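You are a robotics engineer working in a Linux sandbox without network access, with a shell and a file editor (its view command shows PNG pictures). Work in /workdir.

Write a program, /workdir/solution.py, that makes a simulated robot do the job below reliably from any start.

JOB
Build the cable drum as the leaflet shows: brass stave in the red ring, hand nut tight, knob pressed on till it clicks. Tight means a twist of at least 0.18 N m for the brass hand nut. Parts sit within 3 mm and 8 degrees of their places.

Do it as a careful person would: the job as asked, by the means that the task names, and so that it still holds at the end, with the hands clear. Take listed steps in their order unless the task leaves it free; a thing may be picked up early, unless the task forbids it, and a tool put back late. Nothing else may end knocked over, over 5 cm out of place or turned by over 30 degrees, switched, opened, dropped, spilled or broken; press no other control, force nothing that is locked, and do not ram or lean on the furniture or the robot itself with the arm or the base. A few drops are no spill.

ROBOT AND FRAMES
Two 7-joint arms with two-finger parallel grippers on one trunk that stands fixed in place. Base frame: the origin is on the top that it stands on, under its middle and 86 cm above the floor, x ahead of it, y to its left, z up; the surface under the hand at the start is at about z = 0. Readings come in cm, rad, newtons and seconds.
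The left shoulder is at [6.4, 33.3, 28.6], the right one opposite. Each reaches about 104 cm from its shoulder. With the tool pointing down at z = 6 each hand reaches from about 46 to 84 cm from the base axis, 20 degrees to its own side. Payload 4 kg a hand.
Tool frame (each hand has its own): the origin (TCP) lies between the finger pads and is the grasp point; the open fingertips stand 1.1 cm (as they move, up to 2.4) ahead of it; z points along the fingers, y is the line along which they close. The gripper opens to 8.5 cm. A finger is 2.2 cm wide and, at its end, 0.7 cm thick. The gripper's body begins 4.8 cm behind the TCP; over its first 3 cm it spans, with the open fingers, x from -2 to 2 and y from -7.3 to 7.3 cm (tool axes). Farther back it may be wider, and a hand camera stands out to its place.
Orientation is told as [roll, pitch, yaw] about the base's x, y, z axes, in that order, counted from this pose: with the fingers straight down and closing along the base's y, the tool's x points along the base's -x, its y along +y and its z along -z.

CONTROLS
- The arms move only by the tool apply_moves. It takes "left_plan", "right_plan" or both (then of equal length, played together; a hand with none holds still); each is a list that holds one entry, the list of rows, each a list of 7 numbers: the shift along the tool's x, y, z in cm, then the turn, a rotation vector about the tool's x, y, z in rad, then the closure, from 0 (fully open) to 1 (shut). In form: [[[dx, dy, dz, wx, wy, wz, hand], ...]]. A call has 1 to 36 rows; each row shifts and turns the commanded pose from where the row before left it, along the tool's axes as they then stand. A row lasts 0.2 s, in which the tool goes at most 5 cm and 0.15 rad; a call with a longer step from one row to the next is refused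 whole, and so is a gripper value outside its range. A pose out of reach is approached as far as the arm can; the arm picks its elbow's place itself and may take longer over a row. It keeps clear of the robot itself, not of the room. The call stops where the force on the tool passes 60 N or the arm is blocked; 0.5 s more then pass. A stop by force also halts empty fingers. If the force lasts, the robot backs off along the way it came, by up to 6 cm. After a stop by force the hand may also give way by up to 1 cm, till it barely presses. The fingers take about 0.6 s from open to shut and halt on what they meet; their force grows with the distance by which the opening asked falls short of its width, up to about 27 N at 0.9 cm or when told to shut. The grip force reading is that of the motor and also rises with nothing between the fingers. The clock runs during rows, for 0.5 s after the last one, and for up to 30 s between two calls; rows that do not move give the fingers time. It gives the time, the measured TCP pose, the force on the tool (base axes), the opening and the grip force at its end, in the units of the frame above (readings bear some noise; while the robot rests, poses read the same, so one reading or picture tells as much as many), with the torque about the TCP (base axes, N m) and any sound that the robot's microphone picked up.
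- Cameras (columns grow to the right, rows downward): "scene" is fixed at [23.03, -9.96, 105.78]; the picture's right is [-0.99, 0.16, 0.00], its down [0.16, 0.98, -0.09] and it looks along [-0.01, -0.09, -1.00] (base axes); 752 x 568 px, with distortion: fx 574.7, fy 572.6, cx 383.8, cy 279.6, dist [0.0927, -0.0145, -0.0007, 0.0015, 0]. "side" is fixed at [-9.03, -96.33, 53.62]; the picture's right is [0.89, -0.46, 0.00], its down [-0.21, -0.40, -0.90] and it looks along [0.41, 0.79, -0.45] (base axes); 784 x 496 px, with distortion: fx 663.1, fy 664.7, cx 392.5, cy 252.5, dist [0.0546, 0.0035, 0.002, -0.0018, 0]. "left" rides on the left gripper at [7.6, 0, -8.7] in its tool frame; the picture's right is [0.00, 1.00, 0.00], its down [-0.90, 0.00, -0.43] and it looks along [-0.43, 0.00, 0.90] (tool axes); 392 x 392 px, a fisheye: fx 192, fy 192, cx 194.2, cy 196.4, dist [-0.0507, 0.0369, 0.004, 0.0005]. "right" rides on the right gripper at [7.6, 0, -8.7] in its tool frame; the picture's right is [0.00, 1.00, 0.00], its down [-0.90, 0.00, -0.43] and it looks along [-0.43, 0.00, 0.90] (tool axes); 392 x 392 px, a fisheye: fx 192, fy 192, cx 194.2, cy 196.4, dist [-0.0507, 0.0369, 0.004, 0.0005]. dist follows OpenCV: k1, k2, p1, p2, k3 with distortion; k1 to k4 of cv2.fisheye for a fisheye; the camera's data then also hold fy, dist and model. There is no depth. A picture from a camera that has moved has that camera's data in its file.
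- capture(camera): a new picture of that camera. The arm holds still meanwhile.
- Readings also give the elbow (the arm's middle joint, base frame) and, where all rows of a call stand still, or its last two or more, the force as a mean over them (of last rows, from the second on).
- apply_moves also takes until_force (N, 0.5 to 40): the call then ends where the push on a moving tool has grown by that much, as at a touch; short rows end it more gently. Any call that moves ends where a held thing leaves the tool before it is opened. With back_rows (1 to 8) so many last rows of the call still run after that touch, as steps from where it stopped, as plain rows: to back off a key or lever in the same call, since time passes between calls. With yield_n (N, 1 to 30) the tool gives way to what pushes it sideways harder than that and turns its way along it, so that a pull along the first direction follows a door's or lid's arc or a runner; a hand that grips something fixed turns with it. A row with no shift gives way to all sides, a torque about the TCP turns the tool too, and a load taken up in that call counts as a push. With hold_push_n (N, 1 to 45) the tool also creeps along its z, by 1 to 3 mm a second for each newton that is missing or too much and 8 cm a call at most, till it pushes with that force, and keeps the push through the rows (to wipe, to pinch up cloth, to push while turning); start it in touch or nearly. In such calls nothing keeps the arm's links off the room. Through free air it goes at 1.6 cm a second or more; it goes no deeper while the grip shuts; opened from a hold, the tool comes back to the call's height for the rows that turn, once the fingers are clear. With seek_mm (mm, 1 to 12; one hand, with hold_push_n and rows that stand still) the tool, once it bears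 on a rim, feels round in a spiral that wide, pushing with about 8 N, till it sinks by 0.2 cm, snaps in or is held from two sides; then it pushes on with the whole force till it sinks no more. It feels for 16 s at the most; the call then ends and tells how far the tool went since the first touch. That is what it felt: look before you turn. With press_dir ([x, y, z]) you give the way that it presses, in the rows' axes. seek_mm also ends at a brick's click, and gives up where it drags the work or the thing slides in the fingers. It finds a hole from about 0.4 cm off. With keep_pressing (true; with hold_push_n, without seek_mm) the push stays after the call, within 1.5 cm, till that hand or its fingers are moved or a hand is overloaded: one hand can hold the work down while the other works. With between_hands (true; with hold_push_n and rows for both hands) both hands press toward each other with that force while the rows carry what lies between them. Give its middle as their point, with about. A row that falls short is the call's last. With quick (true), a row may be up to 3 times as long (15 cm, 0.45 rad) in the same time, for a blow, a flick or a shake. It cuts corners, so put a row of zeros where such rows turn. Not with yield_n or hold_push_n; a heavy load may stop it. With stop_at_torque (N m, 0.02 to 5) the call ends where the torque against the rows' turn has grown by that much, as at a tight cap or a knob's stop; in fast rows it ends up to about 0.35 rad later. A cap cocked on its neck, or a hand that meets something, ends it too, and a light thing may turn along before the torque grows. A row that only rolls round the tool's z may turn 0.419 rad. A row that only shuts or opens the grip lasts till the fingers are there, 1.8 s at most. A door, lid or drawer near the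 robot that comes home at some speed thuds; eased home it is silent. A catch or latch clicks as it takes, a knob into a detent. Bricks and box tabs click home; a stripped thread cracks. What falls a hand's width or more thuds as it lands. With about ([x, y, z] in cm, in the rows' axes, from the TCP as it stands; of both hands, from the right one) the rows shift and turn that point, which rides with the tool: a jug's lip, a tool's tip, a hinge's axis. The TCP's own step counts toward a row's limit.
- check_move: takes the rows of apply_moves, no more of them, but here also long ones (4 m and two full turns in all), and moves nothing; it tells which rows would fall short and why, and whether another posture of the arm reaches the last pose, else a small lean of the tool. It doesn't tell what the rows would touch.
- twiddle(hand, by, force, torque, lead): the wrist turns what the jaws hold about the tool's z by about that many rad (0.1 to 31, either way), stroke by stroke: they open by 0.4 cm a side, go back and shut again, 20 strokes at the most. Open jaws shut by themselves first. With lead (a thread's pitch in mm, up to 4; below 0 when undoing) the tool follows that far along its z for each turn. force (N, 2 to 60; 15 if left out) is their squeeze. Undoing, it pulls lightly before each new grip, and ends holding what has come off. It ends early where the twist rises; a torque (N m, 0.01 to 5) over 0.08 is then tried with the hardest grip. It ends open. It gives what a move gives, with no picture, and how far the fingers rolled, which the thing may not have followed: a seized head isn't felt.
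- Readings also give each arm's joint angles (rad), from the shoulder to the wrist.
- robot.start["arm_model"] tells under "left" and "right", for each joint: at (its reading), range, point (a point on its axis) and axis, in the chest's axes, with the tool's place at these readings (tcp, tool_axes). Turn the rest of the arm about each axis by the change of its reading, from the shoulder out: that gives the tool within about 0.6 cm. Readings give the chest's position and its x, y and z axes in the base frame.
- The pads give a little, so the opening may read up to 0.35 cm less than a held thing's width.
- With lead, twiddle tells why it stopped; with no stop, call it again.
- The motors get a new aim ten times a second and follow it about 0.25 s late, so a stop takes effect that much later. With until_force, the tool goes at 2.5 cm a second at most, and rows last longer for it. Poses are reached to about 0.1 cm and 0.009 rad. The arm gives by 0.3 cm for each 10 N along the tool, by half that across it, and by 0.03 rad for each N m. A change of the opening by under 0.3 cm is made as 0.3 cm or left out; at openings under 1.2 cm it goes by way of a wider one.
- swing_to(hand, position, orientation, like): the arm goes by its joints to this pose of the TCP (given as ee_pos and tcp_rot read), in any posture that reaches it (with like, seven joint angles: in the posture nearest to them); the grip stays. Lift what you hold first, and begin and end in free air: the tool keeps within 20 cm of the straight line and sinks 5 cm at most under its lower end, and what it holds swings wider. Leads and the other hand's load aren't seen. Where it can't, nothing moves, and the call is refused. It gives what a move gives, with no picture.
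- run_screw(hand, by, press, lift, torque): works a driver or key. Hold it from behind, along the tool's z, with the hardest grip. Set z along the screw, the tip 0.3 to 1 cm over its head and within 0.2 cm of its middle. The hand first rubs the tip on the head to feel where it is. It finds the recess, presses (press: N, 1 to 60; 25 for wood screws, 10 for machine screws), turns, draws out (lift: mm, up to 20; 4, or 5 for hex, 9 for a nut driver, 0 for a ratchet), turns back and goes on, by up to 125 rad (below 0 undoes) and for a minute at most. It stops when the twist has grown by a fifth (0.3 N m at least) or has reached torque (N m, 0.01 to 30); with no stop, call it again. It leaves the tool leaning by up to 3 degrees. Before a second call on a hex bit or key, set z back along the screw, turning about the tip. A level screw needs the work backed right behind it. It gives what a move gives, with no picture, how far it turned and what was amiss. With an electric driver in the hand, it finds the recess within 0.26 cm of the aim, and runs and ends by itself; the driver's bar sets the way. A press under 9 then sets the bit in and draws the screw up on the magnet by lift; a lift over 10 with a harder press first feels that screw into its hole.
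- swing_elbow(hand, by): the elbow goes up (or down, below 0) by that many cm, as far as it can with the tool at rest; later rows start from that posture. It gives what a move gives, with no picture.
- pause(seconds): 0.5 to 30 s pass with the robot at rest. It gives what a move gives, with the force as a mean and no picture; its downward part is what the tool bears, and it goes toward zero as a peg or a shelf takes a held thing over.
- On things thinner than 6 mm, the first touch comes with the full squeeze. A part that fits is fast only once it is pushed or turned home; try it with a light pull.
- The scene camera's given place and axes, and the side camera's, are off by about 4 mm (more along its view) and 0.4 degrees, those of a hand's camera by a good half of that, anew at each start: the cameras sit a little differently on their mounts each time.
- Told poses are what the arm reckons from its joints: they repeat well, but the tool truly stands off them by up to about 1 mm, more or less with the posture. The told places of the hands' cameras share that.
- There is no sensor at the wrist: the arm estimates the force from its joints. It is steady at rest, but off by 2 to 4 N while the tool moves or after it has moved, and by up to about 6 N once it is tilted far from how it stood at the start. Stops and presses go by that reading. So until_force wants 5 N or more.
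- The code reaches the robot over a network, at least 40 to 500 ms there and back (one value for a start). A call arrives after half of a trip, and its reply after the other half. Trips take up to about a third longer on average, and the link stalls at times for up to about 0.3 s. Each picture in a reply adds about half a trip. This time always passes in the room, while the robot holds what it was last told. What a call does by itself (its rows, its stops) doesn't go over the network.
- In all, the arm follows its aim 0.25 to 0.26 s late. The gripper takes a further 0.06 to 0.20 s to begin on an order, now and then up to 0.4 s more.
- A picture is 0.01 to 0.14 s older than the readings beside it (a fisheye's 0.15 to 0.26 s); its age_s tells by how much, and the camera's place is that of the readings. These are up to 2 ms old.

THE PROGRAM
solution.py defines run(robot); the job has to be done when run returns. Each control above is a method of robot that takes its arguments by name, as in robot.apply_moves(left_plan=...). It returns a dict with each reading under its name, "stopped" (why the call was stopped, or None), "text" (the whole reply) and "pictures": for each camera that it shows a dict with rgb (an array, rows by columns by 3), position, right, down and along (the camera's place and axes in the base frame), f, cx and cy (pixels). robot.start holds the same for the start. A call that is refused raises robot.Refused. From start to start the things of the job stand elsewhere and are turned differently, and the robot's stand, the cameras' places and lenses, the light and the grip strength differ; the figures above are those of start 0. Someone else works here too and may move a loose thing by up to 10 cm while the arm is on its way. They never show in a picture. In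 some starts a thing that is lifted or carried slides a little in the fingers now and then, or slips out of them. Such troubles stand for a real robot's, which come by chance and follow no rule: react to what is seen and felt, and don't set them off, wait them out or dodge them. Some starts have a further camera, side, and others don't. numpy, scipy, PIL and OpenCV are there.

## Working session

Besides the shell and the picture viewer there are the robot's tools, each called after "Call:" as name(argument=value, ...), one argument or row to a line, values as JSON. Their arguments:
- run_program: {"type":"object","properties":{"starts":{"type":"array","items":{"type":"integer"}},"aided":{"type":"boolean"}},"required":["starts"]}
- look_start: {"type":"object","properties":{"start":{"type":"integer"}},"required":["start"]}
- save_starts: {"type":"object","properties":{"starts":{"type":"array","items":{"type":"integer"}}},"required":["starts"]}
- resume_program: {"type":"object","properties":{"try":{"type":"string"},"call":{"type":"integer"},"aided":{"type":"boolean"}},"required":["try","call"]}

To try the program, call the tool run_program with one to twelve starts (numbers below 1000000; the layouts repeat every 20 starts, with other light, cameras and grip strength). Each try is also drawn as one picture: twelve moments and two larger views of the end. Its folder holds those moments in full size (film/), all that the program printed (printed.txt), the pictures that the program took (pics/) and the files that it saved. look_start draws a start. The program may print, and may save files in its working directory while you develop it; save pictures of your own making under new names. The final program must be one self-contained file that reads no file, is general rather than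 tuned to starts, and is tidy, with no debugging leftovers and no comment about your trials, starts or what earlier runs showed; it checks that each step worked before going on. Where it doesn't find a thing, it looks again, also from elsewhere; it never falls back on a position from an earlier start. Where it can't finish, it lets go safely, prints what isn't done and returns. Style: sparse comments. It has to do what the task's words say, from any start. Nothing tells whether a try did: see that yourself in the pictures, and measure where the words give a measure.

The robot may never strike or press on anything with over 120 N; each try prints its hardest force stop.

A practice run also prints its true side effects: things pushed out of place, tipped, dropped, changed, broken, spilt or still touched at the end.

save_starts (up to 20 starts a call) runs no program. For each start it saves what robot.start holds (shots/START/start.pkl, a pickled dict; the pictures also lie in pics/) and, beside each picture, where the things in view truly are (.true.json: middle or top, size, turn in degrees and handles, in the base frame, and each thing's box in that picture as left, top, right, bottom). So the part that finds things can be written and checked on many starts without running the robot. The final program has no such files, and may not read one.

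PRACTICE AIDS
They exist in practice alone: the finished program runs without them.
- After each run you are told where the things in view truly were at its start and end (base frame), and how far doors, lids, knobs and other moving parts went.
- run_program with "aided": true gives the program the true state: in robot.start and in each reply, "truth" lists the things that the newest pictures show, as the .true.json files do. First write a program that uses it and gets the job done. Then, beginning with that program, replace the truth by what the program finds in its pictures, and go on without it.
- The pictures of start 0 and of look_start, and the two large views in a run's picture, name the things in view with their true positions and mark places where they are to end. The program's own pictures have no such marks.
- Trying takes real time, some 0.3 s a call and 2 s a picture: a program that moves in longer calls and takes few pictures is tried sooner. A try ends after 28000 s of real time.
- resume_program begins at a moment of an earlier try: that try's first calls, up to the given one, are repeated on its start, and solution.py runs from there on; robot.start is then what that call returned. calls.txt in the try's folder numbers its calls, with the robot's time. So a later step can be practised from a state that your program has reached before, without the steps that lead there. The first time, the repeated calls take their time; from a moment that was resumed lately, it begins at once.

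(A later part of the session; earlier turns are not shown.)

```bash
cd /workdir; ls -R runs/003_start0 | head -60; cat runs/003_start0/calls.txt | cut -c1-200; grep -v -E "^(left|right|chest)_? ?" runs/003_start0/printed.txt | cut -c1-600
```

```text
runs/003_start0:
calls.txt
film
film.png
log.pkl
pics
printed.txt
solution.py

runs/003_start0/film:
00_0s.png
01_0s.png
02_5s.png
03_5s.png
04_10s.png
05_10s.png
06_17s.png
07_17s.png
08_22s.png
09_22s.png
10_22s.png
11_22s.png

runs/003_start0/pics:
000_left.json
000_left.png
000_right.json
000_right.png
000_scene.json
000_scene.png
000_side.json
000_side.png
003_left.json
003_left.png
1 0.2 s check_move
2 1.6 s apply_moves
3 1.8 s capture
4 2.2 s check_move
5 3.3 s apply_moves
6 3.5 s check_move
7 5.2 s apply_moves
8 5.5 s check_move
9 7.9 s apply_moves
10 8.2 s check_move
11 10.2 s apply_moves
12 10.4 s check_move
13 11.8 s apply_moves
14 12.1 s check_move
15 14.5 s apply_moves
16 14.8 s check_move
17 16.8 s apply_moves
18 17.0 s check_move
19 18.2 s apply_moves
20 18.4 s check_move
21 19.7 s apply_moves
22 19.9 s check_move
23 21.9 s apply_moves
['Refused', 'start']
dict_keys(['stopped', 'text', 'time', 'left_ee_pos', 'left_tcp_rot', 'left_wrist_force', 'left_torque', 'left_finger_gap', 'left_grasp_force', 'left_joint angles', 'left_elbow', 'right_ee_pos', 'right_tcp_rot', 'right_wrist_force', 'right_torque', 'right_finger_gap', 'right_grasp_force', 'right_joint angles', 'right_elbow', 'chest position', 'chest axes', 'truth', 'pictures', 'arm_model'])
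[{'name': 'flanged drum shaft', 'centre': [32.2, -15.1, 7.4], 'size': [13.0, 13.0, 14.7], 'yaw': 31.0, 'tilt': 0, 'foot_top_z': [0.0, 14.7]}, {'name': 'brass stave', 'centre': [28.6, 4.5, 4.5], 'size': [1.4, 1.4, 6.8], 'yaw': -90.0, 'tilt': 0, 'foot_top_z': [1.1, 7.9]}, {'name': 'silver stave', 'centre': [28.6, -1.3, 4.5], 'size': [1.4, 1.4, 6.8], 'yaw': -90.0, 'tilt': 0, 'foot_top_z': [1.1, 7.9]}, {'name': 'silver stave', 'centre': [22.6, 10.3, 4.5], 'size': [1.4, 1.4, 6.8], 'yaw': -90.0, 'tilt': 0, 'foot_top_z': [1.1, 7.9]}, {'name': 'silver stave', 'centre': [22.6, 4.5, 4.5], 'size': [1.4, 
CHECK {'stopped': None, 'text': 'every row is in reach', 'every row is in reach': '', 'truth': [{'name': 'flanged drum shaft', 'centre': [32.2, -15.1, 7.4], 'size': [13.0, 13.0, 14.7], 'yaw': 31.0, 'tilt': 0, 'foot_top_z': [0.0, 14.7]}, {'name': 'brass stave', 'centre': [28.6, 4.5, 4.5], 'size': [1.4, 1.4, 6.8], 'yaw': -90.0, 'tilt': 0, 'foot_top_z': [1.1, 7.9]}, {'name': 'silver stave', 'centre': [28.6, -1.3, 4.5], 'size': [1.4, 1.4, 6.8], 'yaw': -90.0, 'tilt': 0, 'foot_top_z': [1.1, 7.9]}, {'name': 'silver stave', 'centre': [22.6, 10.3, 4.5], 'size': [1.4, 1.4, 6.8], 'yaw': -90.0, 'tilt': 0,
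3 2.180546283721924 [] time: 1.6
dict_keys(['stopped', 'text', 'time', 'left_ee_pos', 'left_tcp_rot', 'left_wrist_force', 'left_torque', 'left_finger_gap', 'left_grasp_force', 'left_joint angles', 'left_elbow', 'right_ee_pos', 'right_tcp_rot', 'right_wrist_force', 'right_torque', 'right_finger_gap', 'right_grasp_force', 'right_joint angles', 'right_elbow', "left joints allow a turn about the tool's z of", 'chest position', 'chest axes', 'truth', 'pictures'])
0.8665430545806885 dict_keys(['stopped', 'text', 'taken', 'truth', 'pictures']) taken
CHECK {'stopped': None, 'text': 'every row is in reach', 'every row is in reach': '', 'truth': [{'name': 'flanged drum shaft', 'centre': [32.2, -15.1, 7.4], 'size': [13.0, 13.0, 14.7], 'yaw': 31.0, 'tilt': 0, 'foot_top_z': [0.0, 14.7]}, {'name': 'brass stave', 'centre': [28.6, 4.5, 4.5], 'size': [1.4, 1.4, 6.8], 'yaw': -90.0, 'tilt': 0, 'foot_top_z': [1.1, 7.9]}, {'name': 'silver stave', 'centre': [28.6, -1.3, 4.5], 'size': [1.4, 1.4, 6.8], 'yaw': -90.0, 'tilt': 0, 'foot_top_z': [1.1, 7.9]}, {'name': 'silver stave', 'centre': [22.6, 10.3, 4.5], 'size': [1.4, 1.4, 6.8], 'yaw': -90.0, 'tilt': 0,
2 1.6452524662017822 [] time: 3.3
CHECK {'stopped': None, 'text': 'every row is in reach', 'every row is in reach': '', 'truth': [{'name': 'flanged drum shaft', 'centre': [32.2, -15.1, 7.4], 'size': [13.0, 13.0, 14.7], 'yaw': 31.0, 'tilt': 0, 'foot_top_z': [0.0, 14.7]}, {'name': 'brass stave', 'centre': [28.6, 4.5, 4.5], 'size': [1.4, 1.4, 6.8], 'yaw': -90.0, 'tilt': 0, 'foot_top_z': [1.1, 7.9]}, {'name': 'silver stave', 'centre': [28.6, -1.3, 4.5], 'size': [1.4, 1.4, 6.8], 'yaw': -90.0, 'tilt': 0, 'foot_top_z': [1.1, 7.9]}, {'name': 'silver stave', 'centre': [22.6, 10.3, 4.5], 'size': [1.4, 1.4, 6.8], 'yaw': -90.0, 'tilt': 0,
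5 2.782496213912964 [] time: 5.2
CHECK {'stopped': None, 'text': 'every row is in reach', 'every row is in reach': '', 'truth': [{'name': 'flanged drum shaft', 'centre': [32.2, -15.1, 7.4], 'size': [13.0, 13.0, 14.7], 'yaw': 31.0, 'tilt': 0, 'foot_top_z': [0.0, 14.7]}, {'name': 'brass stave', 'centre': [28.6, 4.5, 4.5], 'size': [1.4, 1.4, 6.8], 'yaw': -90.0, 'tilt': 0, 'foot_top_z': [1.1, 7.9]}, {'name': 'silver stave', 'centre': [28.6, -1.3, 4.5], 'size': [1.4, 1.4, 6.8], 'yaw': -90.0, 'tilt': 0, 'foot_top_z': [1.1, 7.9]}, {'name': 'silver stave', 'centre': [22.6, 10.3, 4.5], 'size': [1.4, 1.4, 6.8], 'yaw': -90.0, 'tilt': 0,
5 4.135949373245239 [] time: 7.9
CHECK {'stopped': None, 'text': 'every row is in reach', 'every row is in reach': '', 'truth': [{'name': 'flanged drum shaft', 'centre': [32.2, -15.1, 7.4], 'size': [13.0, 13.0, 14.7], 'yaw': 31.0, 'tilt': 0, 'foot_top_z': [0.0, 14.7]}, {'name': 'brass stave', 'centre': [28.6, 4.5, 4.5], 'size': [1.4, 1.4, 6.8], 'yaw': -90.0, 'tilt': 0, 'foot_top_z': [1.1, 7.9]}, {'name': 'silver stave', 'centre': [28.6, -1.3, 4.5], 'size': [1.4, 1.4, 6.8], 'yaw': -90.0, 'tilt': 0, 'foot_top_z': [1.1, 7.9]}, {'name': 'silver stave', 'centre': [22.6, 10.3, 4.5], 'size': [1.4, 1.4, 6.8], 'yaw': -90.0, 'tilt': 0,
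3 3.5887484550476074 [] time: 10.2
CHECK {'stopped': None, 'text': 'every row is in reach', 'every row is in reach': '', 'truth': [{'name': 'flanged drum shaft', 'centre': [32.2, -15.1, 7.4], 'size': [13.0, 13.0, 14.7], 'yaw': 31.0, 'tilt': 0, 'foot_top_z': [0.0, 14.7]}, {'name': 'brass stave', 'centre': [28.6, 4.5, 4.5], 'size': [1.4, 1.4, 6.8], 'yaw': -90.0, 'tilt': 0, 'foot_top_z': [1.1, 7.9]}, {'name': 'silver stave', 'centre': [28.6, -1.3, 4.5], 'size': [1.4, 1.4, 6.8], 'yaw': -90.0, 'tilt': 0, 'foot_top_z': [1.1, 7.9]}, {'name': 'silver stave', 'centre': [22.6, 10.3, 4.5], 'size': [1.4, 1.4, 6.8], 'yaw': -90.0, 'tilt': 0,
1 2.3977136611938477 [] time: 11.8
CHECK {'stopped': None, 'text': 'every row is in reach', 'every row is in reach': '', 'truth': [{'name': 'flanged drum shaft', 'centre': [32.2, -15.1, 7.4], 'size': [13.0, 13.0, 14.7], 'yaw': 31.0, 'tilt': 0, 'foot_top_z': [0.0, 14.7]}, {'name': 'brass stave', 'centre': [28.6, 4.5, 4.5], 'size': [1.4, 1.4, 6.8], 'yaw': -90.0, 'tilt': 0, 'foot_top_z': [1.1, 7.9]}, {'name': 'silver stave', 'centre': [28.6, -1.3, 4.5], 'size': [1.4, 1.4, 6.8], 'yaw': -90.0, 'tilt': 0, 'foot_top_z': [1.1, 7.9]}, {'name': 'silver stave', 'centre': [22.6, 10.3, 4.5], 'size': [1.4, 1.4, 6.8], 'yaw': -90.0, 'tilt': 0,
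5 4.051492691040039 [] time: 14.5
CHECK {'stopped': None, 'text': 'every row is in reach', 'every row is in reach': '', 'truth': [{'name': 'flanged drum shaft', 'centre': [32.2, -15.1, 7.4], 'size': [13.0, 13.0, 14.7], 'yaw': 31.0, 'tilt': 0, 'foot_top_z': [0.0, 14.7]}, {'name': 'brass stave', 'centre': [28.6, 4.5, 4.5], 'size': [1.4, 1.4, 6.8], 'yaw': -90.0, 'tilt': 0, 'foot_top_z': [1.1, 7.9]}, {'name': 'silver stave', 'centre': [28.6, -1.3, 4.5], 'size': [1.4, 1.4, 6.8], 'yaw': -90.0, 'tilt': 0, 'foot_top_z': [1.1, 7.9]}, {'name': 'silver stave', 'centre': [22.6, 10.3, 4.5], 'size': [1.4, 1.4, 6.8], 'yaw': -90.0, 'tilt': 0,
6 3.2113912105560303 [] time: 16.8
CHECK {'stopped': None, 'text': 'every row is in reach', 'every row is in reach': '', 'truth': [{'name': 'flanged drum shaft', 'centre': [32.2, -15.1, 7.4], 'size': [13.0, 13.0, 14.7], 'yaw': 31.0, 'tilt': 0, 'foot_top_z': [0.0, 14.7]}, {'name': 'brass stave', 'centre': [28.6, 4.5, 4.5], 'size': [1.4, 1.4, 6.8], 'yaw': -90.0, 'tilt': 0, 'foot_top_z': [1.1, 7.9]}, {'name': 'silver stave', 'centre': [28.6, -1.3, 4.5], 'size': [1.4, 1.4, 6.8], 'yaw': -90.0, 'tilt': 0, 'foot_top_z': [1.1, 7.9]}, {'name': 'silver stave', 'centre': [22.6, 10.3, 4.5], 'size': [1.4, 1.4, 6.8], 'yaw': -90.0, 'tilt': 0,
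2 2.048121213912964 [] time: 18.2
CHECK {'stopped': None, 'text': 'every row is in reach', 'every row is in reach': '', 'truth': [{'name': 'flanged drum shaft', 'centre': [32.2, -15.1, 7.4], 'size': [13.0, 13.0, 14.7], 'yaw': 31.0, 'tilt': 0, 'foot_top_z': [0.0, 14.7]}, {'name': 'brass stave', 'centre': [28.6, 4.5, 4.5], 'size': [1.4, 1.4, 6.8], 'yaw': -90.0, 'tilt': 0, 'foot_top_z': [1.1, 7.9]}, {'name': 'silver stave', 'centre': [28.6, -1.3, 4.5], 'size': [1.4, 1.4, 6.8], 'yaw': -90.0, 'tilt': 0, 'foot_top_z': [1.1, 7.9]}, {'name': 'silver stave', 'centre': [22.6, 10.3, 4.5], 'size': [1.4, 1.4, 6.8], 'yaw': -90.0, 'tilt': 0,
3 2.264432907104492 [] time: 19.7
CHECK {'stopped': None, 'text': 'every row is in reach', 'every row is in reach': '', 'truth': [{'name': 'flanged drum shaft', 'centre': [32.2, -15.1, 7.4], 'size': [13.0, 13.0, 14.7], 'yaw': 31.0, 'tilt': 0, 'foot_top_z': [0.0, 14.7]}, {'name': 'brass stave', 'centre': [28.6, 4.5, 4.5], 'size': [1.4, 1.4, 6.8], 'yaw': -90.0, 'tilt': 0, 'foot_top_z': [1.1, 7.9]}, {'name': 'silver stave', 'centre': [28.6, -1.3, 4.5], 'size': [1.4, 1.4, 6.8], 'yaw': -90.0, 'tilt': 0, 'foot_top_z': [1.1, 7.9]}, {'name': 'silver stave', 'centre': [22.6, 10.3, 4.5], 'size': [1.4, 1.4, 6.8], 'yaw': -90.0, 'tilt': 0,
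4 3.0703952312469482 [] time: 21.9
```

View /workdir/runs/003_start0/film.png

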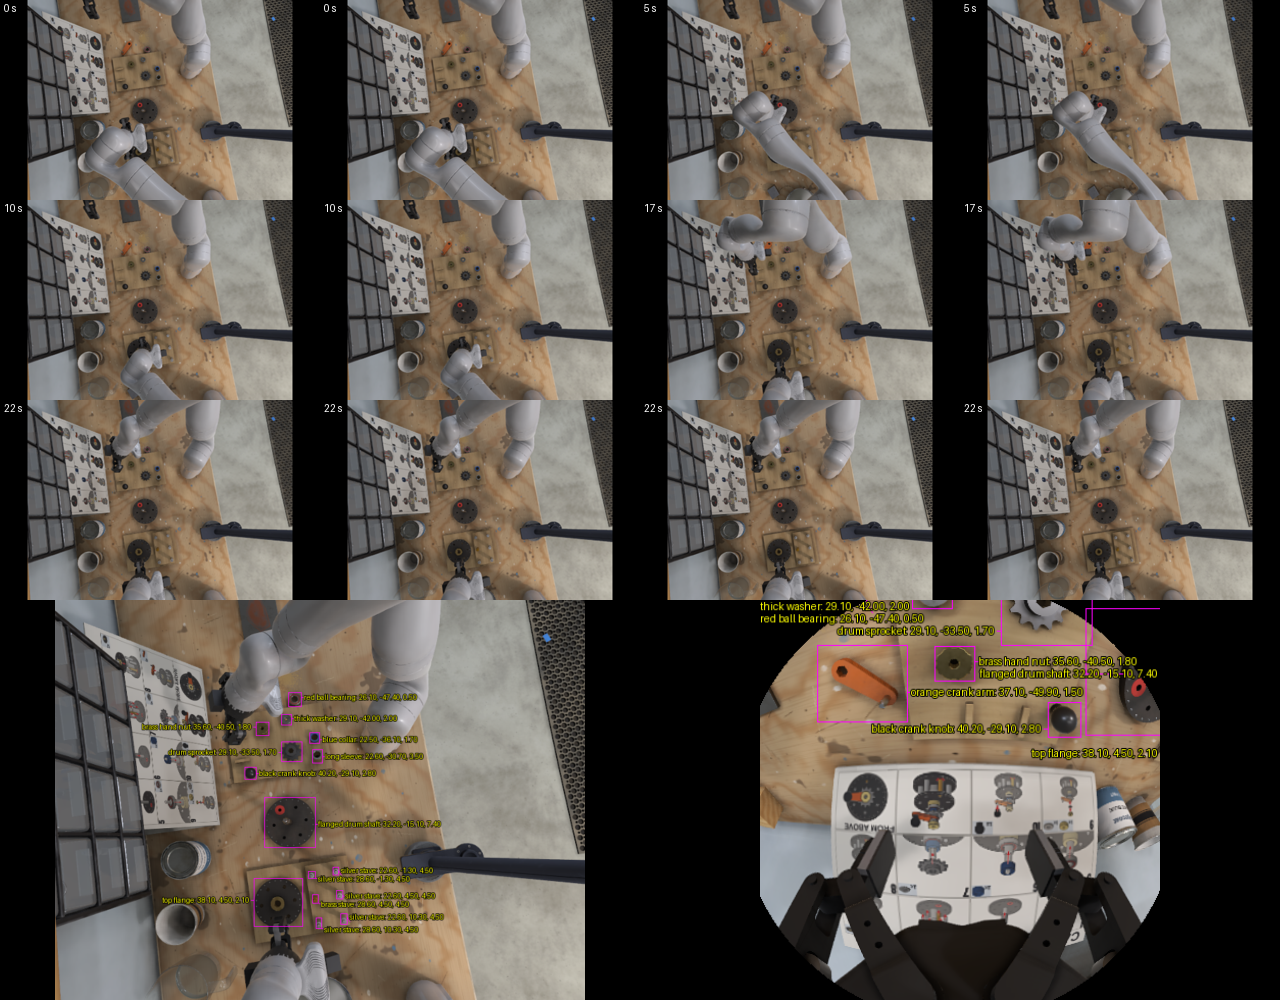

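```bash
cd /workdir; cat > w/xlib.py <<'E'
import numpy as np, time, pickle
from scipy.spatial.transform import Rotation as Rot
R0=np.diag([-1.,1,-1])
def RPY(*a): return Rot.from_euler('xyz',a).as_matrix()@R0
def pose(r,h):
    return np.array(r[h+'_ee_pos']), Rot.from_euler('xyz',r[h+'_tcp_rot']).as_matrix()@R0
def rows(p0,Ra,p1,Rb,g,step=4.5,astep=0.14):
    w=Rot.from_matrix(Ra.T@Rb).as_rotvec()
    n=int(max(1,np.ceil(np.linalg.norm(p1-p0)/step),np.ceil(np.linalg.norm(w)/astep)))
    out=[]
    for i in range(n):
        R=Ra@Rot.from_rotvec(w*i/n).as_matrix()
        out.append([*map(float,R.T@(p1-p0)/n),*map(float,w/n),g])
    return out
class X:
    def __init__(s,robot):
        s.robot=robot; s.r=robot.start; s.log=[]; s.g={'left':0,'right':0}; s.moves=[]
    def go(s,h,p,R,g=None,step=4.5,astep=.14,quiet=False,**kw):
        if g is not None: s.g[h]=g
        p0,Ra=pose(s.r,h)
        pl=rows(p0,Ra,np.array(p,float),R,s.g[h],step,astep)
        return s.do(h,pl,quiet,**kw)
    def do(s,h,pl,quiet=False,**kw):
        r0=s.r
        s.r=r=s.robot.apply_moves(**{h+'_plan':[pl]},**kw)
        s.moves.append((h,pl,{k:v for k,v in r0.items() if k not in('pictures','truth')},{k:v for k,v in r.items() if k not in('pictures','truth')}))
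        if not quiet: s.show(h)
        return r
    def show(s,h):
        r=s.r
        ex=[l for l in r['text'].split('\n') if not l.startswith(('left','right','chest','time'))]
        print(r['time'],h[0],r[h+'_ee_pos'],r[h+'_tcp_rot'],'F',r[h+'_wrist_force'],'T',r[h+'_torque'],'gap',r[h+'_finger_gap'],r[h+'_grasp_force'],'q',r[h+'_joint angles'],r['stopped'] or '',ex or '')
    def grip(s,h,g):
        s.g[h]=g
        return s.do(h,[[0,0,0,0,0,0,g]])
    def cap(s,c,tag=''):
        o=s.robot.capture(camera=c)
        s.log.append(dict(tag=tag,cam=c,pic=o['pictures'][c],r={k:v for k,v in s.r.items() if k not in('pictures','truth')},truth=o.get('truth')))
        return o
    def save(s):
        pickle.dump((s.log,s.moves),open('log.pkl','wb'))
E
cat w/xlib.py > solution.py; cat >> solution.py <<'E'
def run(robot):
    x=X(robot)
    L,Rr='left','right'
    def v(h,p,rpy,g=None,tag=''):
        x.go(h,p,RPY(*rpy),g); x.cap(h,tag)
    try:
        v(L,[40,-15,22],[0,0,0],tag='drum')
        v(L,[37.5,-15,13],[0,0,0],tag='drum')
        v(L,[39,-15,6],[0,0,0],tag='drum')
        x.go(L,[39,-15,19],RPY(0,0,0))
        v(L,[32.2,-15,19],[0,0,0],tag='drum')
        x.go(L,[32.2,-5,19],RPY(0,0,-1.57))
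        v(L,[32.2,-10,15],[0,0.0,-1.57],tag='drum')
        v(L,[32.2,-13,14],[0,-0.9,-1.57],tag='drumside')
        v(L,[32.2,-17,13],[0,-1.0,-1.57],tag='drumside')
        x.go(L,[32.2,-8,16],RPY(0,-0.9,-1.57))
        x.go(L,[32.2,0,20],RPY(0,0,-1.57))
        v(L,[33,4.5,12],[0,0,0],tag='staves')
        v(L,[43,4.5,7],[0,0,0],tag='flange')
        v(L,[38.1,4.5,7],[0,0,0],tag='flange')
        x.go(L,[30,4.5,15],RPY(0,0,-1.57))
        v(L,[28.6,8,11],[0,-0.8,-1.57],tag='staves')
        x.go(L,[30,15,25],RPY(0,0,-1.57))
        for g in (0.25,0.5,0.7,0.85,1.0):
            x.grip(L,g); x.cap(L,'grip'); x.cap('side','grip')
        x.go(L,[30,25,25],RPY(0,0,-1.57),0)
        x.go(Rr,[41,-49,20],RPY(0,0,0))
        v(Rr,[42,-49,6],[0,0,0],tag='crank')
        v(Rr,[33,-46,5],[0,0,0],tag='bearing')
        v(Rr,[35,-39,6],[0,0,0],tag='spr')
        v(Rr,[43,-36,7],[0,0,0],tag='nut')
        x.go(Rr,[40,-36,18],RPY(0,0,0))
        v(Rr,[46,-43,10],[0,-0.6,0],tag='leaf')
        v(Rr,[46,-36,10],[0,-0.6,0],tag='leaf')
        v(Rr,[48,-36,18],[0,-0.6,0],tag='leaf')
        x.go(Rr,[38,-50,20],RPY(0,0,0))
        x.cap('scene'); x.cap('side')
    finally:
        x.save()
E
```

```text
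(no output)
```

Call:
run_program(
  starts=[0],
)

```text
start 0: the program ran to its end; ended at 74 s after 63 calls; force stops 0; side effects: none; picture: runs/004_start0/film.png
truly, at the start (base frame, cm): flanged drum shaft middle [32.2, -15.1, 7.4], turned 31.0 degrees; brass stave middle [28.6, 4.5, 4.5], turned -90.0 degrees; silver stave middle [28.6, -1.3, 4.5], turned -90.0 degrees; silver stave middle [22.6, 10.3, 4.5], turned -90.0 degrees; silver stave middle [22.6, 4.5, 4.5], turned -90.0 degrees; silver stave middle [22.6, -1.3, 4.5], turned -90.0 degrees; silver stave middle [28.6, 10.3, 4.5], turned -90.0 degrees; long sleeve middle [22.6, -30.7, 3.5], turned -90.0 degrees; top flange middle [38.1, 4.5, 2.1], turned -90.0 degrees; red ball bearing middle [26.1, -47.4, 0.5], turned 111.0 degrees; blue collar middle [22.5, -36.1, 1.7], turned 70.0 degrees; drum sprocket middle [29.1, -33.5, 1.7], turned -90.0 degrees; orange crank arm middle [37.1, -49.9, 1.5], turned 47.0 degrees; thick washer middle [29.1, -42.0, 2.0], turned -90.0 degrees; brass hand nut middle [35.6, -40.5, 1.8], turned 90.0 degrees; black crank knob middle [40.2, -29.1, 2.8], turned 59.0 degrees
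truly, at the end (base frame, cm): flanged drum shaft middle [32.2, -15.1, 7.4], turned 31.0 degrees; brass stave middle [28.6, 4.5, 4.5], turned -90.0 degrees; silver stave middle [28.6, -1.3, 4.5], turned -90.0 degrees; silver stave middle [22.6, 10.3, 4.5], turned -90.0 degrees; silver stave middle [22.6, 4.5, 4.5], turned -90.0 degrees; silver stave middle [22.6, -1.3, 4.5], turned -90.0 degrees; silver stave middle [28.6, 10.3, 4.5], turned -90.0 degrees; long sleeve middle [22.6, -30.7, 3.5], turned -90.0 degrees; top flange middle [38.1, 4.5, 2.1], turned -90.0 degrees; red ball bearing middle [26.1, -47.4, 0.5], turned 111.0 degrees; blue collar middle [22.5, -36.1, 1.7], turned 70.0 degrees; drum sprocket middle [29.1, -33.5, 1.7], turned -90.0 degrees; orange crank arm middle [37.1, -49.9, 1.5], turned 47.0 degrees; thick washer middle [29.1, -42.0, 2.0], turned -90.0 degrees; brass hand nut middle [35.6, -40.5, 1.8], turned 90.0 degrees; black crank knob middle [40.2, -29.1, 2.8], turned 59.0 degrees
941, 0.047, 0.358, 2.054, 3.058, -1.016, 1.031]  
42.0 l [30.02, 14.41, 23.86] [-0.007, -0.061, -1.571] F [1.0, -2.1, -0.1] T [0.5, 0.07, -0.05] gap 4.23 0.0 q [0.941, 0.047, 0.356, 2.054, 3.058, -1.016, 1.031]  
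43.7 l [30.02, 14.41, 23.86] [-0.007, -0.061, -1.571] F [1.0, -2.2, -0.1] T [0.52, 0.07, -0.05] gap 2.52 0.1 q [0.941, 0.047, 0.356, 2.054, 3.058, -1.016, 1.031]  
45.5 l [30.02, 14.41, 23.86] [-0.007, -0.061, -1.571] F [1.0, -2.2, 0.0] T [0.52, 0.08, -0.05] gap 1.24 0.0 q [0.941, 0.047, 0.356, 2.054, 3.058, -1.016, 1.031]  
47.3 l [30.02, 14.41, 23.86] [-0.007, -0.061, -1.571] F [1.0, -2.1, 0.0] T [0.51, 0.06, -0.06] gap 0.0 19.9 q [0.941, 0.047, 0.356, 2.054, 3.058, -1.016, 1.031]  
53.3 l [29.93, 25.0, 25.02] [0.005, -0.005, -1.572] F [-1.1, -1.5, 2.3] T [0.28, -0.38, -0.12] gap 8.52 0.1 q [1.682, 0.646, 2.105, 2.145, 2.581, -1.391, 2.208]  
54.9 r [40.96, -49.0, 19.95] [-0.002, 0.002, 0.0] F [0.3, -0.2, -0.1] T [-0.03, -0.03, 0.18] gap 8.52 0.1 q [-0.068, 0.316, 0.469, 1.883, -0.169, 0.981, -2.529]  
56.4 r [42.04, -48.98, 6.03] [0.0, 0.002, 0.0] F [-0.5, 0.0, 0.1] T [-0.07, -0.1, -0.05] gap 8.52 0.1 q [-0.159, 0.595, 0.365, 2.023, -0.368, 0.588, -2.367]  
58.0 r [32.98, -45.94, 5.0] [-0.002, -0.004, 0.0] F [-0.7, -0.5, -0.9] T [0.2, -0.24, -0.03] gap 8.52 0.0 q [-0.237, 0.496, 0.281, 2.335, -0.398, 0.349, -2.279]  
59.5 r [35.03, -39.01, 6.0] [0.002, 0.0, -0.002] F [0.3, -1.9, -0.4] T [0.22, -0.01, 0.01] gap 8.52 0.0 q [0.059, 0.468, 0.351, 2.334, -0.415, 0.396, -2.499]  
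61.0 r [43.05, -36.01, 6.97] [0.002, 0.004, 0.0] F [-0.6, -1.1, -0.8] T [-0.04, -0.22, -0.03] gap 8.52 0.0 q [0.199, 0.545, 0.389, 2.087, -0.372, 0.579, -2.686]  
62.6 r [39.93, -36.08, 18.07] [-0.002, -0.009, 0.0] F [-0.1, -1.5, -2.0] T [0.3, 0.01, -0.07] gap 8.52 0.0 q [0.351, 0.251, 0.541, 2.056, -0.169, 0.866, -2.857]  
65.4 r [45.91, -42.89, 9.91] [0.002, -0.597, 0.004] F [-0.1, -0.4, -1.8] T [-0.18, -0.38, -0.09] gap 8.52 0.0 q [-1.089, 0.679, -0.932, 2.468, -0.679, -0.463, -1.99]  
66.9 r [46.08, -36.04, 9.95] [-0.002, -0.597, 0.002] F [0.3, -0.2, -1.7] T [0.02, -0.45, -0.14] gap 8.52 0.0 q [-0.827, 0.682, -0.972, 2.522, -0.812, -0.654, -2.129]  
68.8 r [48.05, -35.93, 18.1] [0.002, -0.602, -0.007] F [-0.2, 0.7, -2.1] T [-0.19, -0.22, -0.28] gap 8.52 0.0 q [-0.709, 0.25, -0.689, 2.367, -1.353, -0.117, -1.679]  
73.0 r [37.88, -50.15, 20.04] [0.0, -0.002, 0.002] F [0.6, 1.0, 1.0] T [-0.1, 0.14, 0.07] gap 8.52 0.1 q [-0.314, 0.253, 0.227, 1.944, -0.07, 0.949, -2.566]
```

```bash
cd /workdir; cut -c1-220 runs/004_start0/printed.txt | head -20; cat > w/mont.py <<'E'
import sys,pickle,numpy as np,cv2
def montage(ims,cols,out,labels=None):
    h=max(i.shape[0] for i in ims); w=max(i.shape[1] for i in ims)
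    rows=(len(ims)+cols-1)//cols
    M=np.zeros((rows*h,cols*w,3),np.uint8)
    for k,i in enumerate(ims):
        y,x=(k//cols)*h,(k%cols)*w
        M[y:y+i.shape[0],x:x+i.shape[1]]=i
        if labels: cv2.putText(M,str(labels[k]),(x+3,y+14),0,0.45,(255,255,0),1)
    cv2.imwrite(out,M[...,::-1])
if __name__=='__main__':
    log,_=pickle.load(open(sys.argv[1]+'/log.pkl','rb'))
    idx=eval(sys.argv[2]); sc=float(sys.argv[3]); cols=int(sys.argv[4])
    crop=eval(sys.argv[5]) if len(sys.argv)>5 else None
    ims=[]
    for i in idx:
        im=log[i]['pic']['rgb']
        if crop: im=im[crop[1]:crop[3],crop[0]:crop[2]]
        ims.append(cv2.resize(im,None,fx=sc,fy=sc,interpolation=cv2.INTER_CUBIC))
    montage(ims,cols,'w/m.png',[f"{i} {log[i]['tag']}" for i in idx])
E
python3 w/mont.py runs/004_start0 "[1,2,3,4,5,6]" 1.6 3 "(40,0,360,300)"
```

```text
1.3 l [40.03, -15.07, 21.99] [0.003, 0.002, 0.002] F [-1.4, -2.3, 2.0] T [0.25, -0.05, 0.04] gap 8.52 0.0 q [0.991, 0.737, 0.082, 1.052, -0.056, 1.358, 2.222]  
2.9 l [37.44, -15.03, 12.96] [0.0, 0.0, 0.0] F [0.6, -2.3, 0.9] T [0.46, 0.12, 0.15] gap 8.52 0.1 q [1.037, 0.778, 0.091, 1.278, -0.07, 1.089, 2.203]  
4.4 l [39.12, -14.99, 6.05] [-0.004, -0.002, -0.002] F [0.4, -2.4, 1.3] T [0.13, -0.04, 0.01] gap 8.52 0.1 q [1.011, 0.885, 0.089, 1.306, -0.086, 0.953, 2.239]  
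6.0 l [38.93, -14.97, 19.12] [-0.002, -0.002, 0.0] F [-1.2, -2.0, 0.8] T [0.16, -0.22, -0.07] gap 8.52 0.0 q [1.016, 0.733, 0.101, 1.154, -0.072, 1.255, 2.224]  
7.1 l [32.18, -14.97, 18.95] [-0.002, -0.004, 0.0] F [1.0, -1.3, 1.5] T [0.27, 0.21, -0.15] gap 8.52 0.1 q [1.115, 0.653, 0.08, 1.314, -0.051, 1.175, 2.112]  
10.6 l [32.31, -5.03, 19.05] [0.0, 0.002, -1.573] F [-1.9, -1.5, 1.4] T [0.18, -0.28, -0.06] gap 8.52 0.1 q [0.29, 0.822, -1.244, 1.604, 0.801, 1.312, 3.056]  
11.8 l [32.11, -10.02, 14.94] [-0.003, 0.007, -1.569] F [-0.7, -0.2, 2.0] T [-0.07, -0.02, 0.0] gap 8.52 0.1 q [0.424, 0.956, -1.21, 1.508, 0.906, 1.323, 2.985]  
14.9 l [32.16, -13.01, 14.06] [-0.002, -0.904, -1.564] F [-0.2, -1.6, -0.4] T [0.29, 0.06, -0.09] gap 8.52 0.1 q [-0.094, 1.189, -1.339, 2.187, 2.227, 0.461, 2.058]  
16.2 l [32.25, -17.03, 13.04] [-0.002, -0.998, -1.571] F [-2.3, -2.2, -0.3] T [0.29, -0.01, 0.18] gap 8.52 0.0 q [-0.038, 1.361, -1.368, 2.142, 2.405, 0.534, 2.023]  
18.1 l [32.18, -7.95, 15.94] [-0.003, -0.901, -1.562] F [0.1, -3.9, 1.8] T [0.68, -0.16, -0.07] gap 8.52 0.0 q [-0.248, 1.087, -1.349, 2.271, 2.173, 0.351, 2.091]  
21.4 l [32.31, -0.03, 20.05] [0.002, -0.003, -1.574] F [0.0, -2.1, 1.4] T [0.36, -0.17, 0.11] gap 8.52 0.0 q [1.105, 0.379, 0.284, 1.763, 3.018, -1.014, 0.801]  
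24.6 l [32.96, 4.5, 11.91] [0.004, 0.002, -0.002] F [-1.2, -1.8, 1.7] T [0.13, -0.15, 0.02] gap 8.52 0.2 q [1.316, 0.522, 0.705, 1.979, 2.683, -0.808, -0.349]  
26.4 l [42.98, 4.55, 7.02] [-0.004, 0.003, 0.003] F [0.3, -1.3, 1.2] T [-0.15, 0.05, -0.12] gap 8.52 0.1 q [1.049, 0.73, 0.616, 1.775, 2.58, -0.82, -0.161]  
28.0 l [38.12, 4.56, 7.02] [0.0, -0.005, -0.003] F [0.6, -1.8, 0.2] T [0.34, 0.11, 0.07] gap 8.52 0.1 q [1.148, 0.67, 0.625, 1.909, 2.576, -0.74, -0.194]  
31.5 l [30.01, 4.46, 15.11] [0.0, 0.0, -1.574] F [-0.7, -2.7, 0.4] T [0.37, -0.22, -0.19] gap 8.52 0.0 q [1.141, 0.365, 0.353, 1.993, 2.971, -0.81, 0.883]  
34.9 l [28.73, 7.68, 11.31] [-0.001, -0.74, -1.564] F [0.8, -1.5, 2.1] T [0.55, 0.08, -0.21] gap 8.52 0.1 q [-0.202, 0.574, -0.527, 2.534, 1.375, -0.449, 3.082]  
38.8 l [30.02, 14.41, 23.88] [-0.007, -0.061, -1.571] F [0.9, -2.1, -0.1] T [0.5, 0.07, -0.05] gap 8.52 0.0 q [0.942, 0.047, 0.358, 2.054, 3.058, -1.016, 1.03]  
40.2 l [30.02, 14.41, 23.86] [-0.007, -0.061, -1.571] F [1.0, -2.1, -0.1] T [0.51, 0.08, -0.06] gap 6.44 0.0 q [0.941, 0.047, 0.358, 2.054, 3.058, -1.016, 1.031]  
42.0 l [30.02, 14.41, 23.86] [-0.007, -0.061, -1.571] F [1.0, -2.1, -0.1] T [0.5, 0.07, -0.05] gap 4.23 0.0 q [0.941, 0.047, 0.356, 2.054, 3.058, -1.016, 1.031]  
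43.7 l [30.02, 14.41, 23.86] [-0.007, -0.061, -1.571] F [1.0, -2.2, -0.1] T [0.52, 0.07, -0.05] gap 2.52 0.1 q [0.941, 0.047, 0.356, 2.054, 3.058, -1.016, 1.031]  
```

View /workdir/w/m.png

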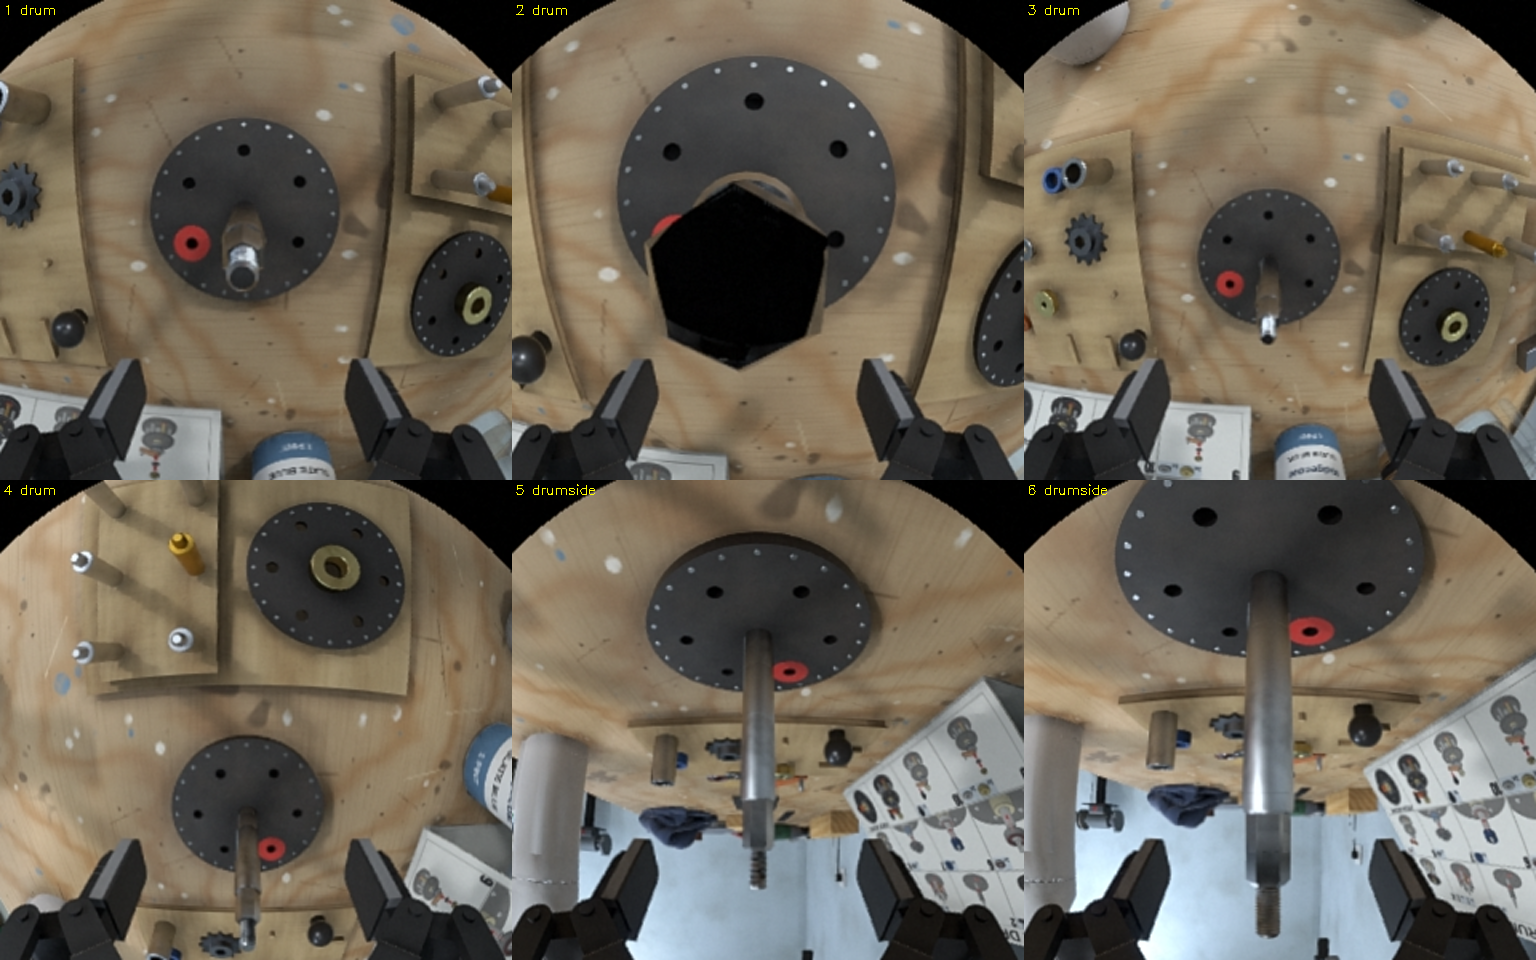

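```bash
cd /workdir; python3 - <<'E'
import pickle,cv2,sys
sys.path.insert(0,'w')
from mont import montage
log,_=pickle.load(open('runs/004_start0/log.pkl','rb'))
print([(i,l['tag']) for i,l in enumerate(log)])
E
python3 w/mont.py runs/004_start0 "[7,8,10,21,22,23]" 1.7 3 "(50,0,350,280)"; cp w/m.png w/m1.png;  python3 w/mont.py runs/004_start0 "[25,26]" 2.2 2 "(20,40,370,340)"
```

```text
[(0, 'drum'), (1, 'drum'), (2, 'drum'), (3, 'drum'), (4, 'drum'), (5, 'drumside'), (6, 'drumside'), (7, 'staves'), (8, 'flange'), (9, 'flange'), (10, 'staves'), (11, 'grip'), (12, 'grip'), (13, 'grip'), (14, 'grip'), (15, 'grip'), (16, 'grip'), (17, 'grip'), (18, 'grip'), (19, 'grip'), (20, 'grip'), (21, 'crank'), (22, 'bearing'), (23, 'spr'), (24, 'nut'), (25, 'leaf'), (26, 'leaf'), (27, 'leaf'), (28, ''), (29, '')]
```

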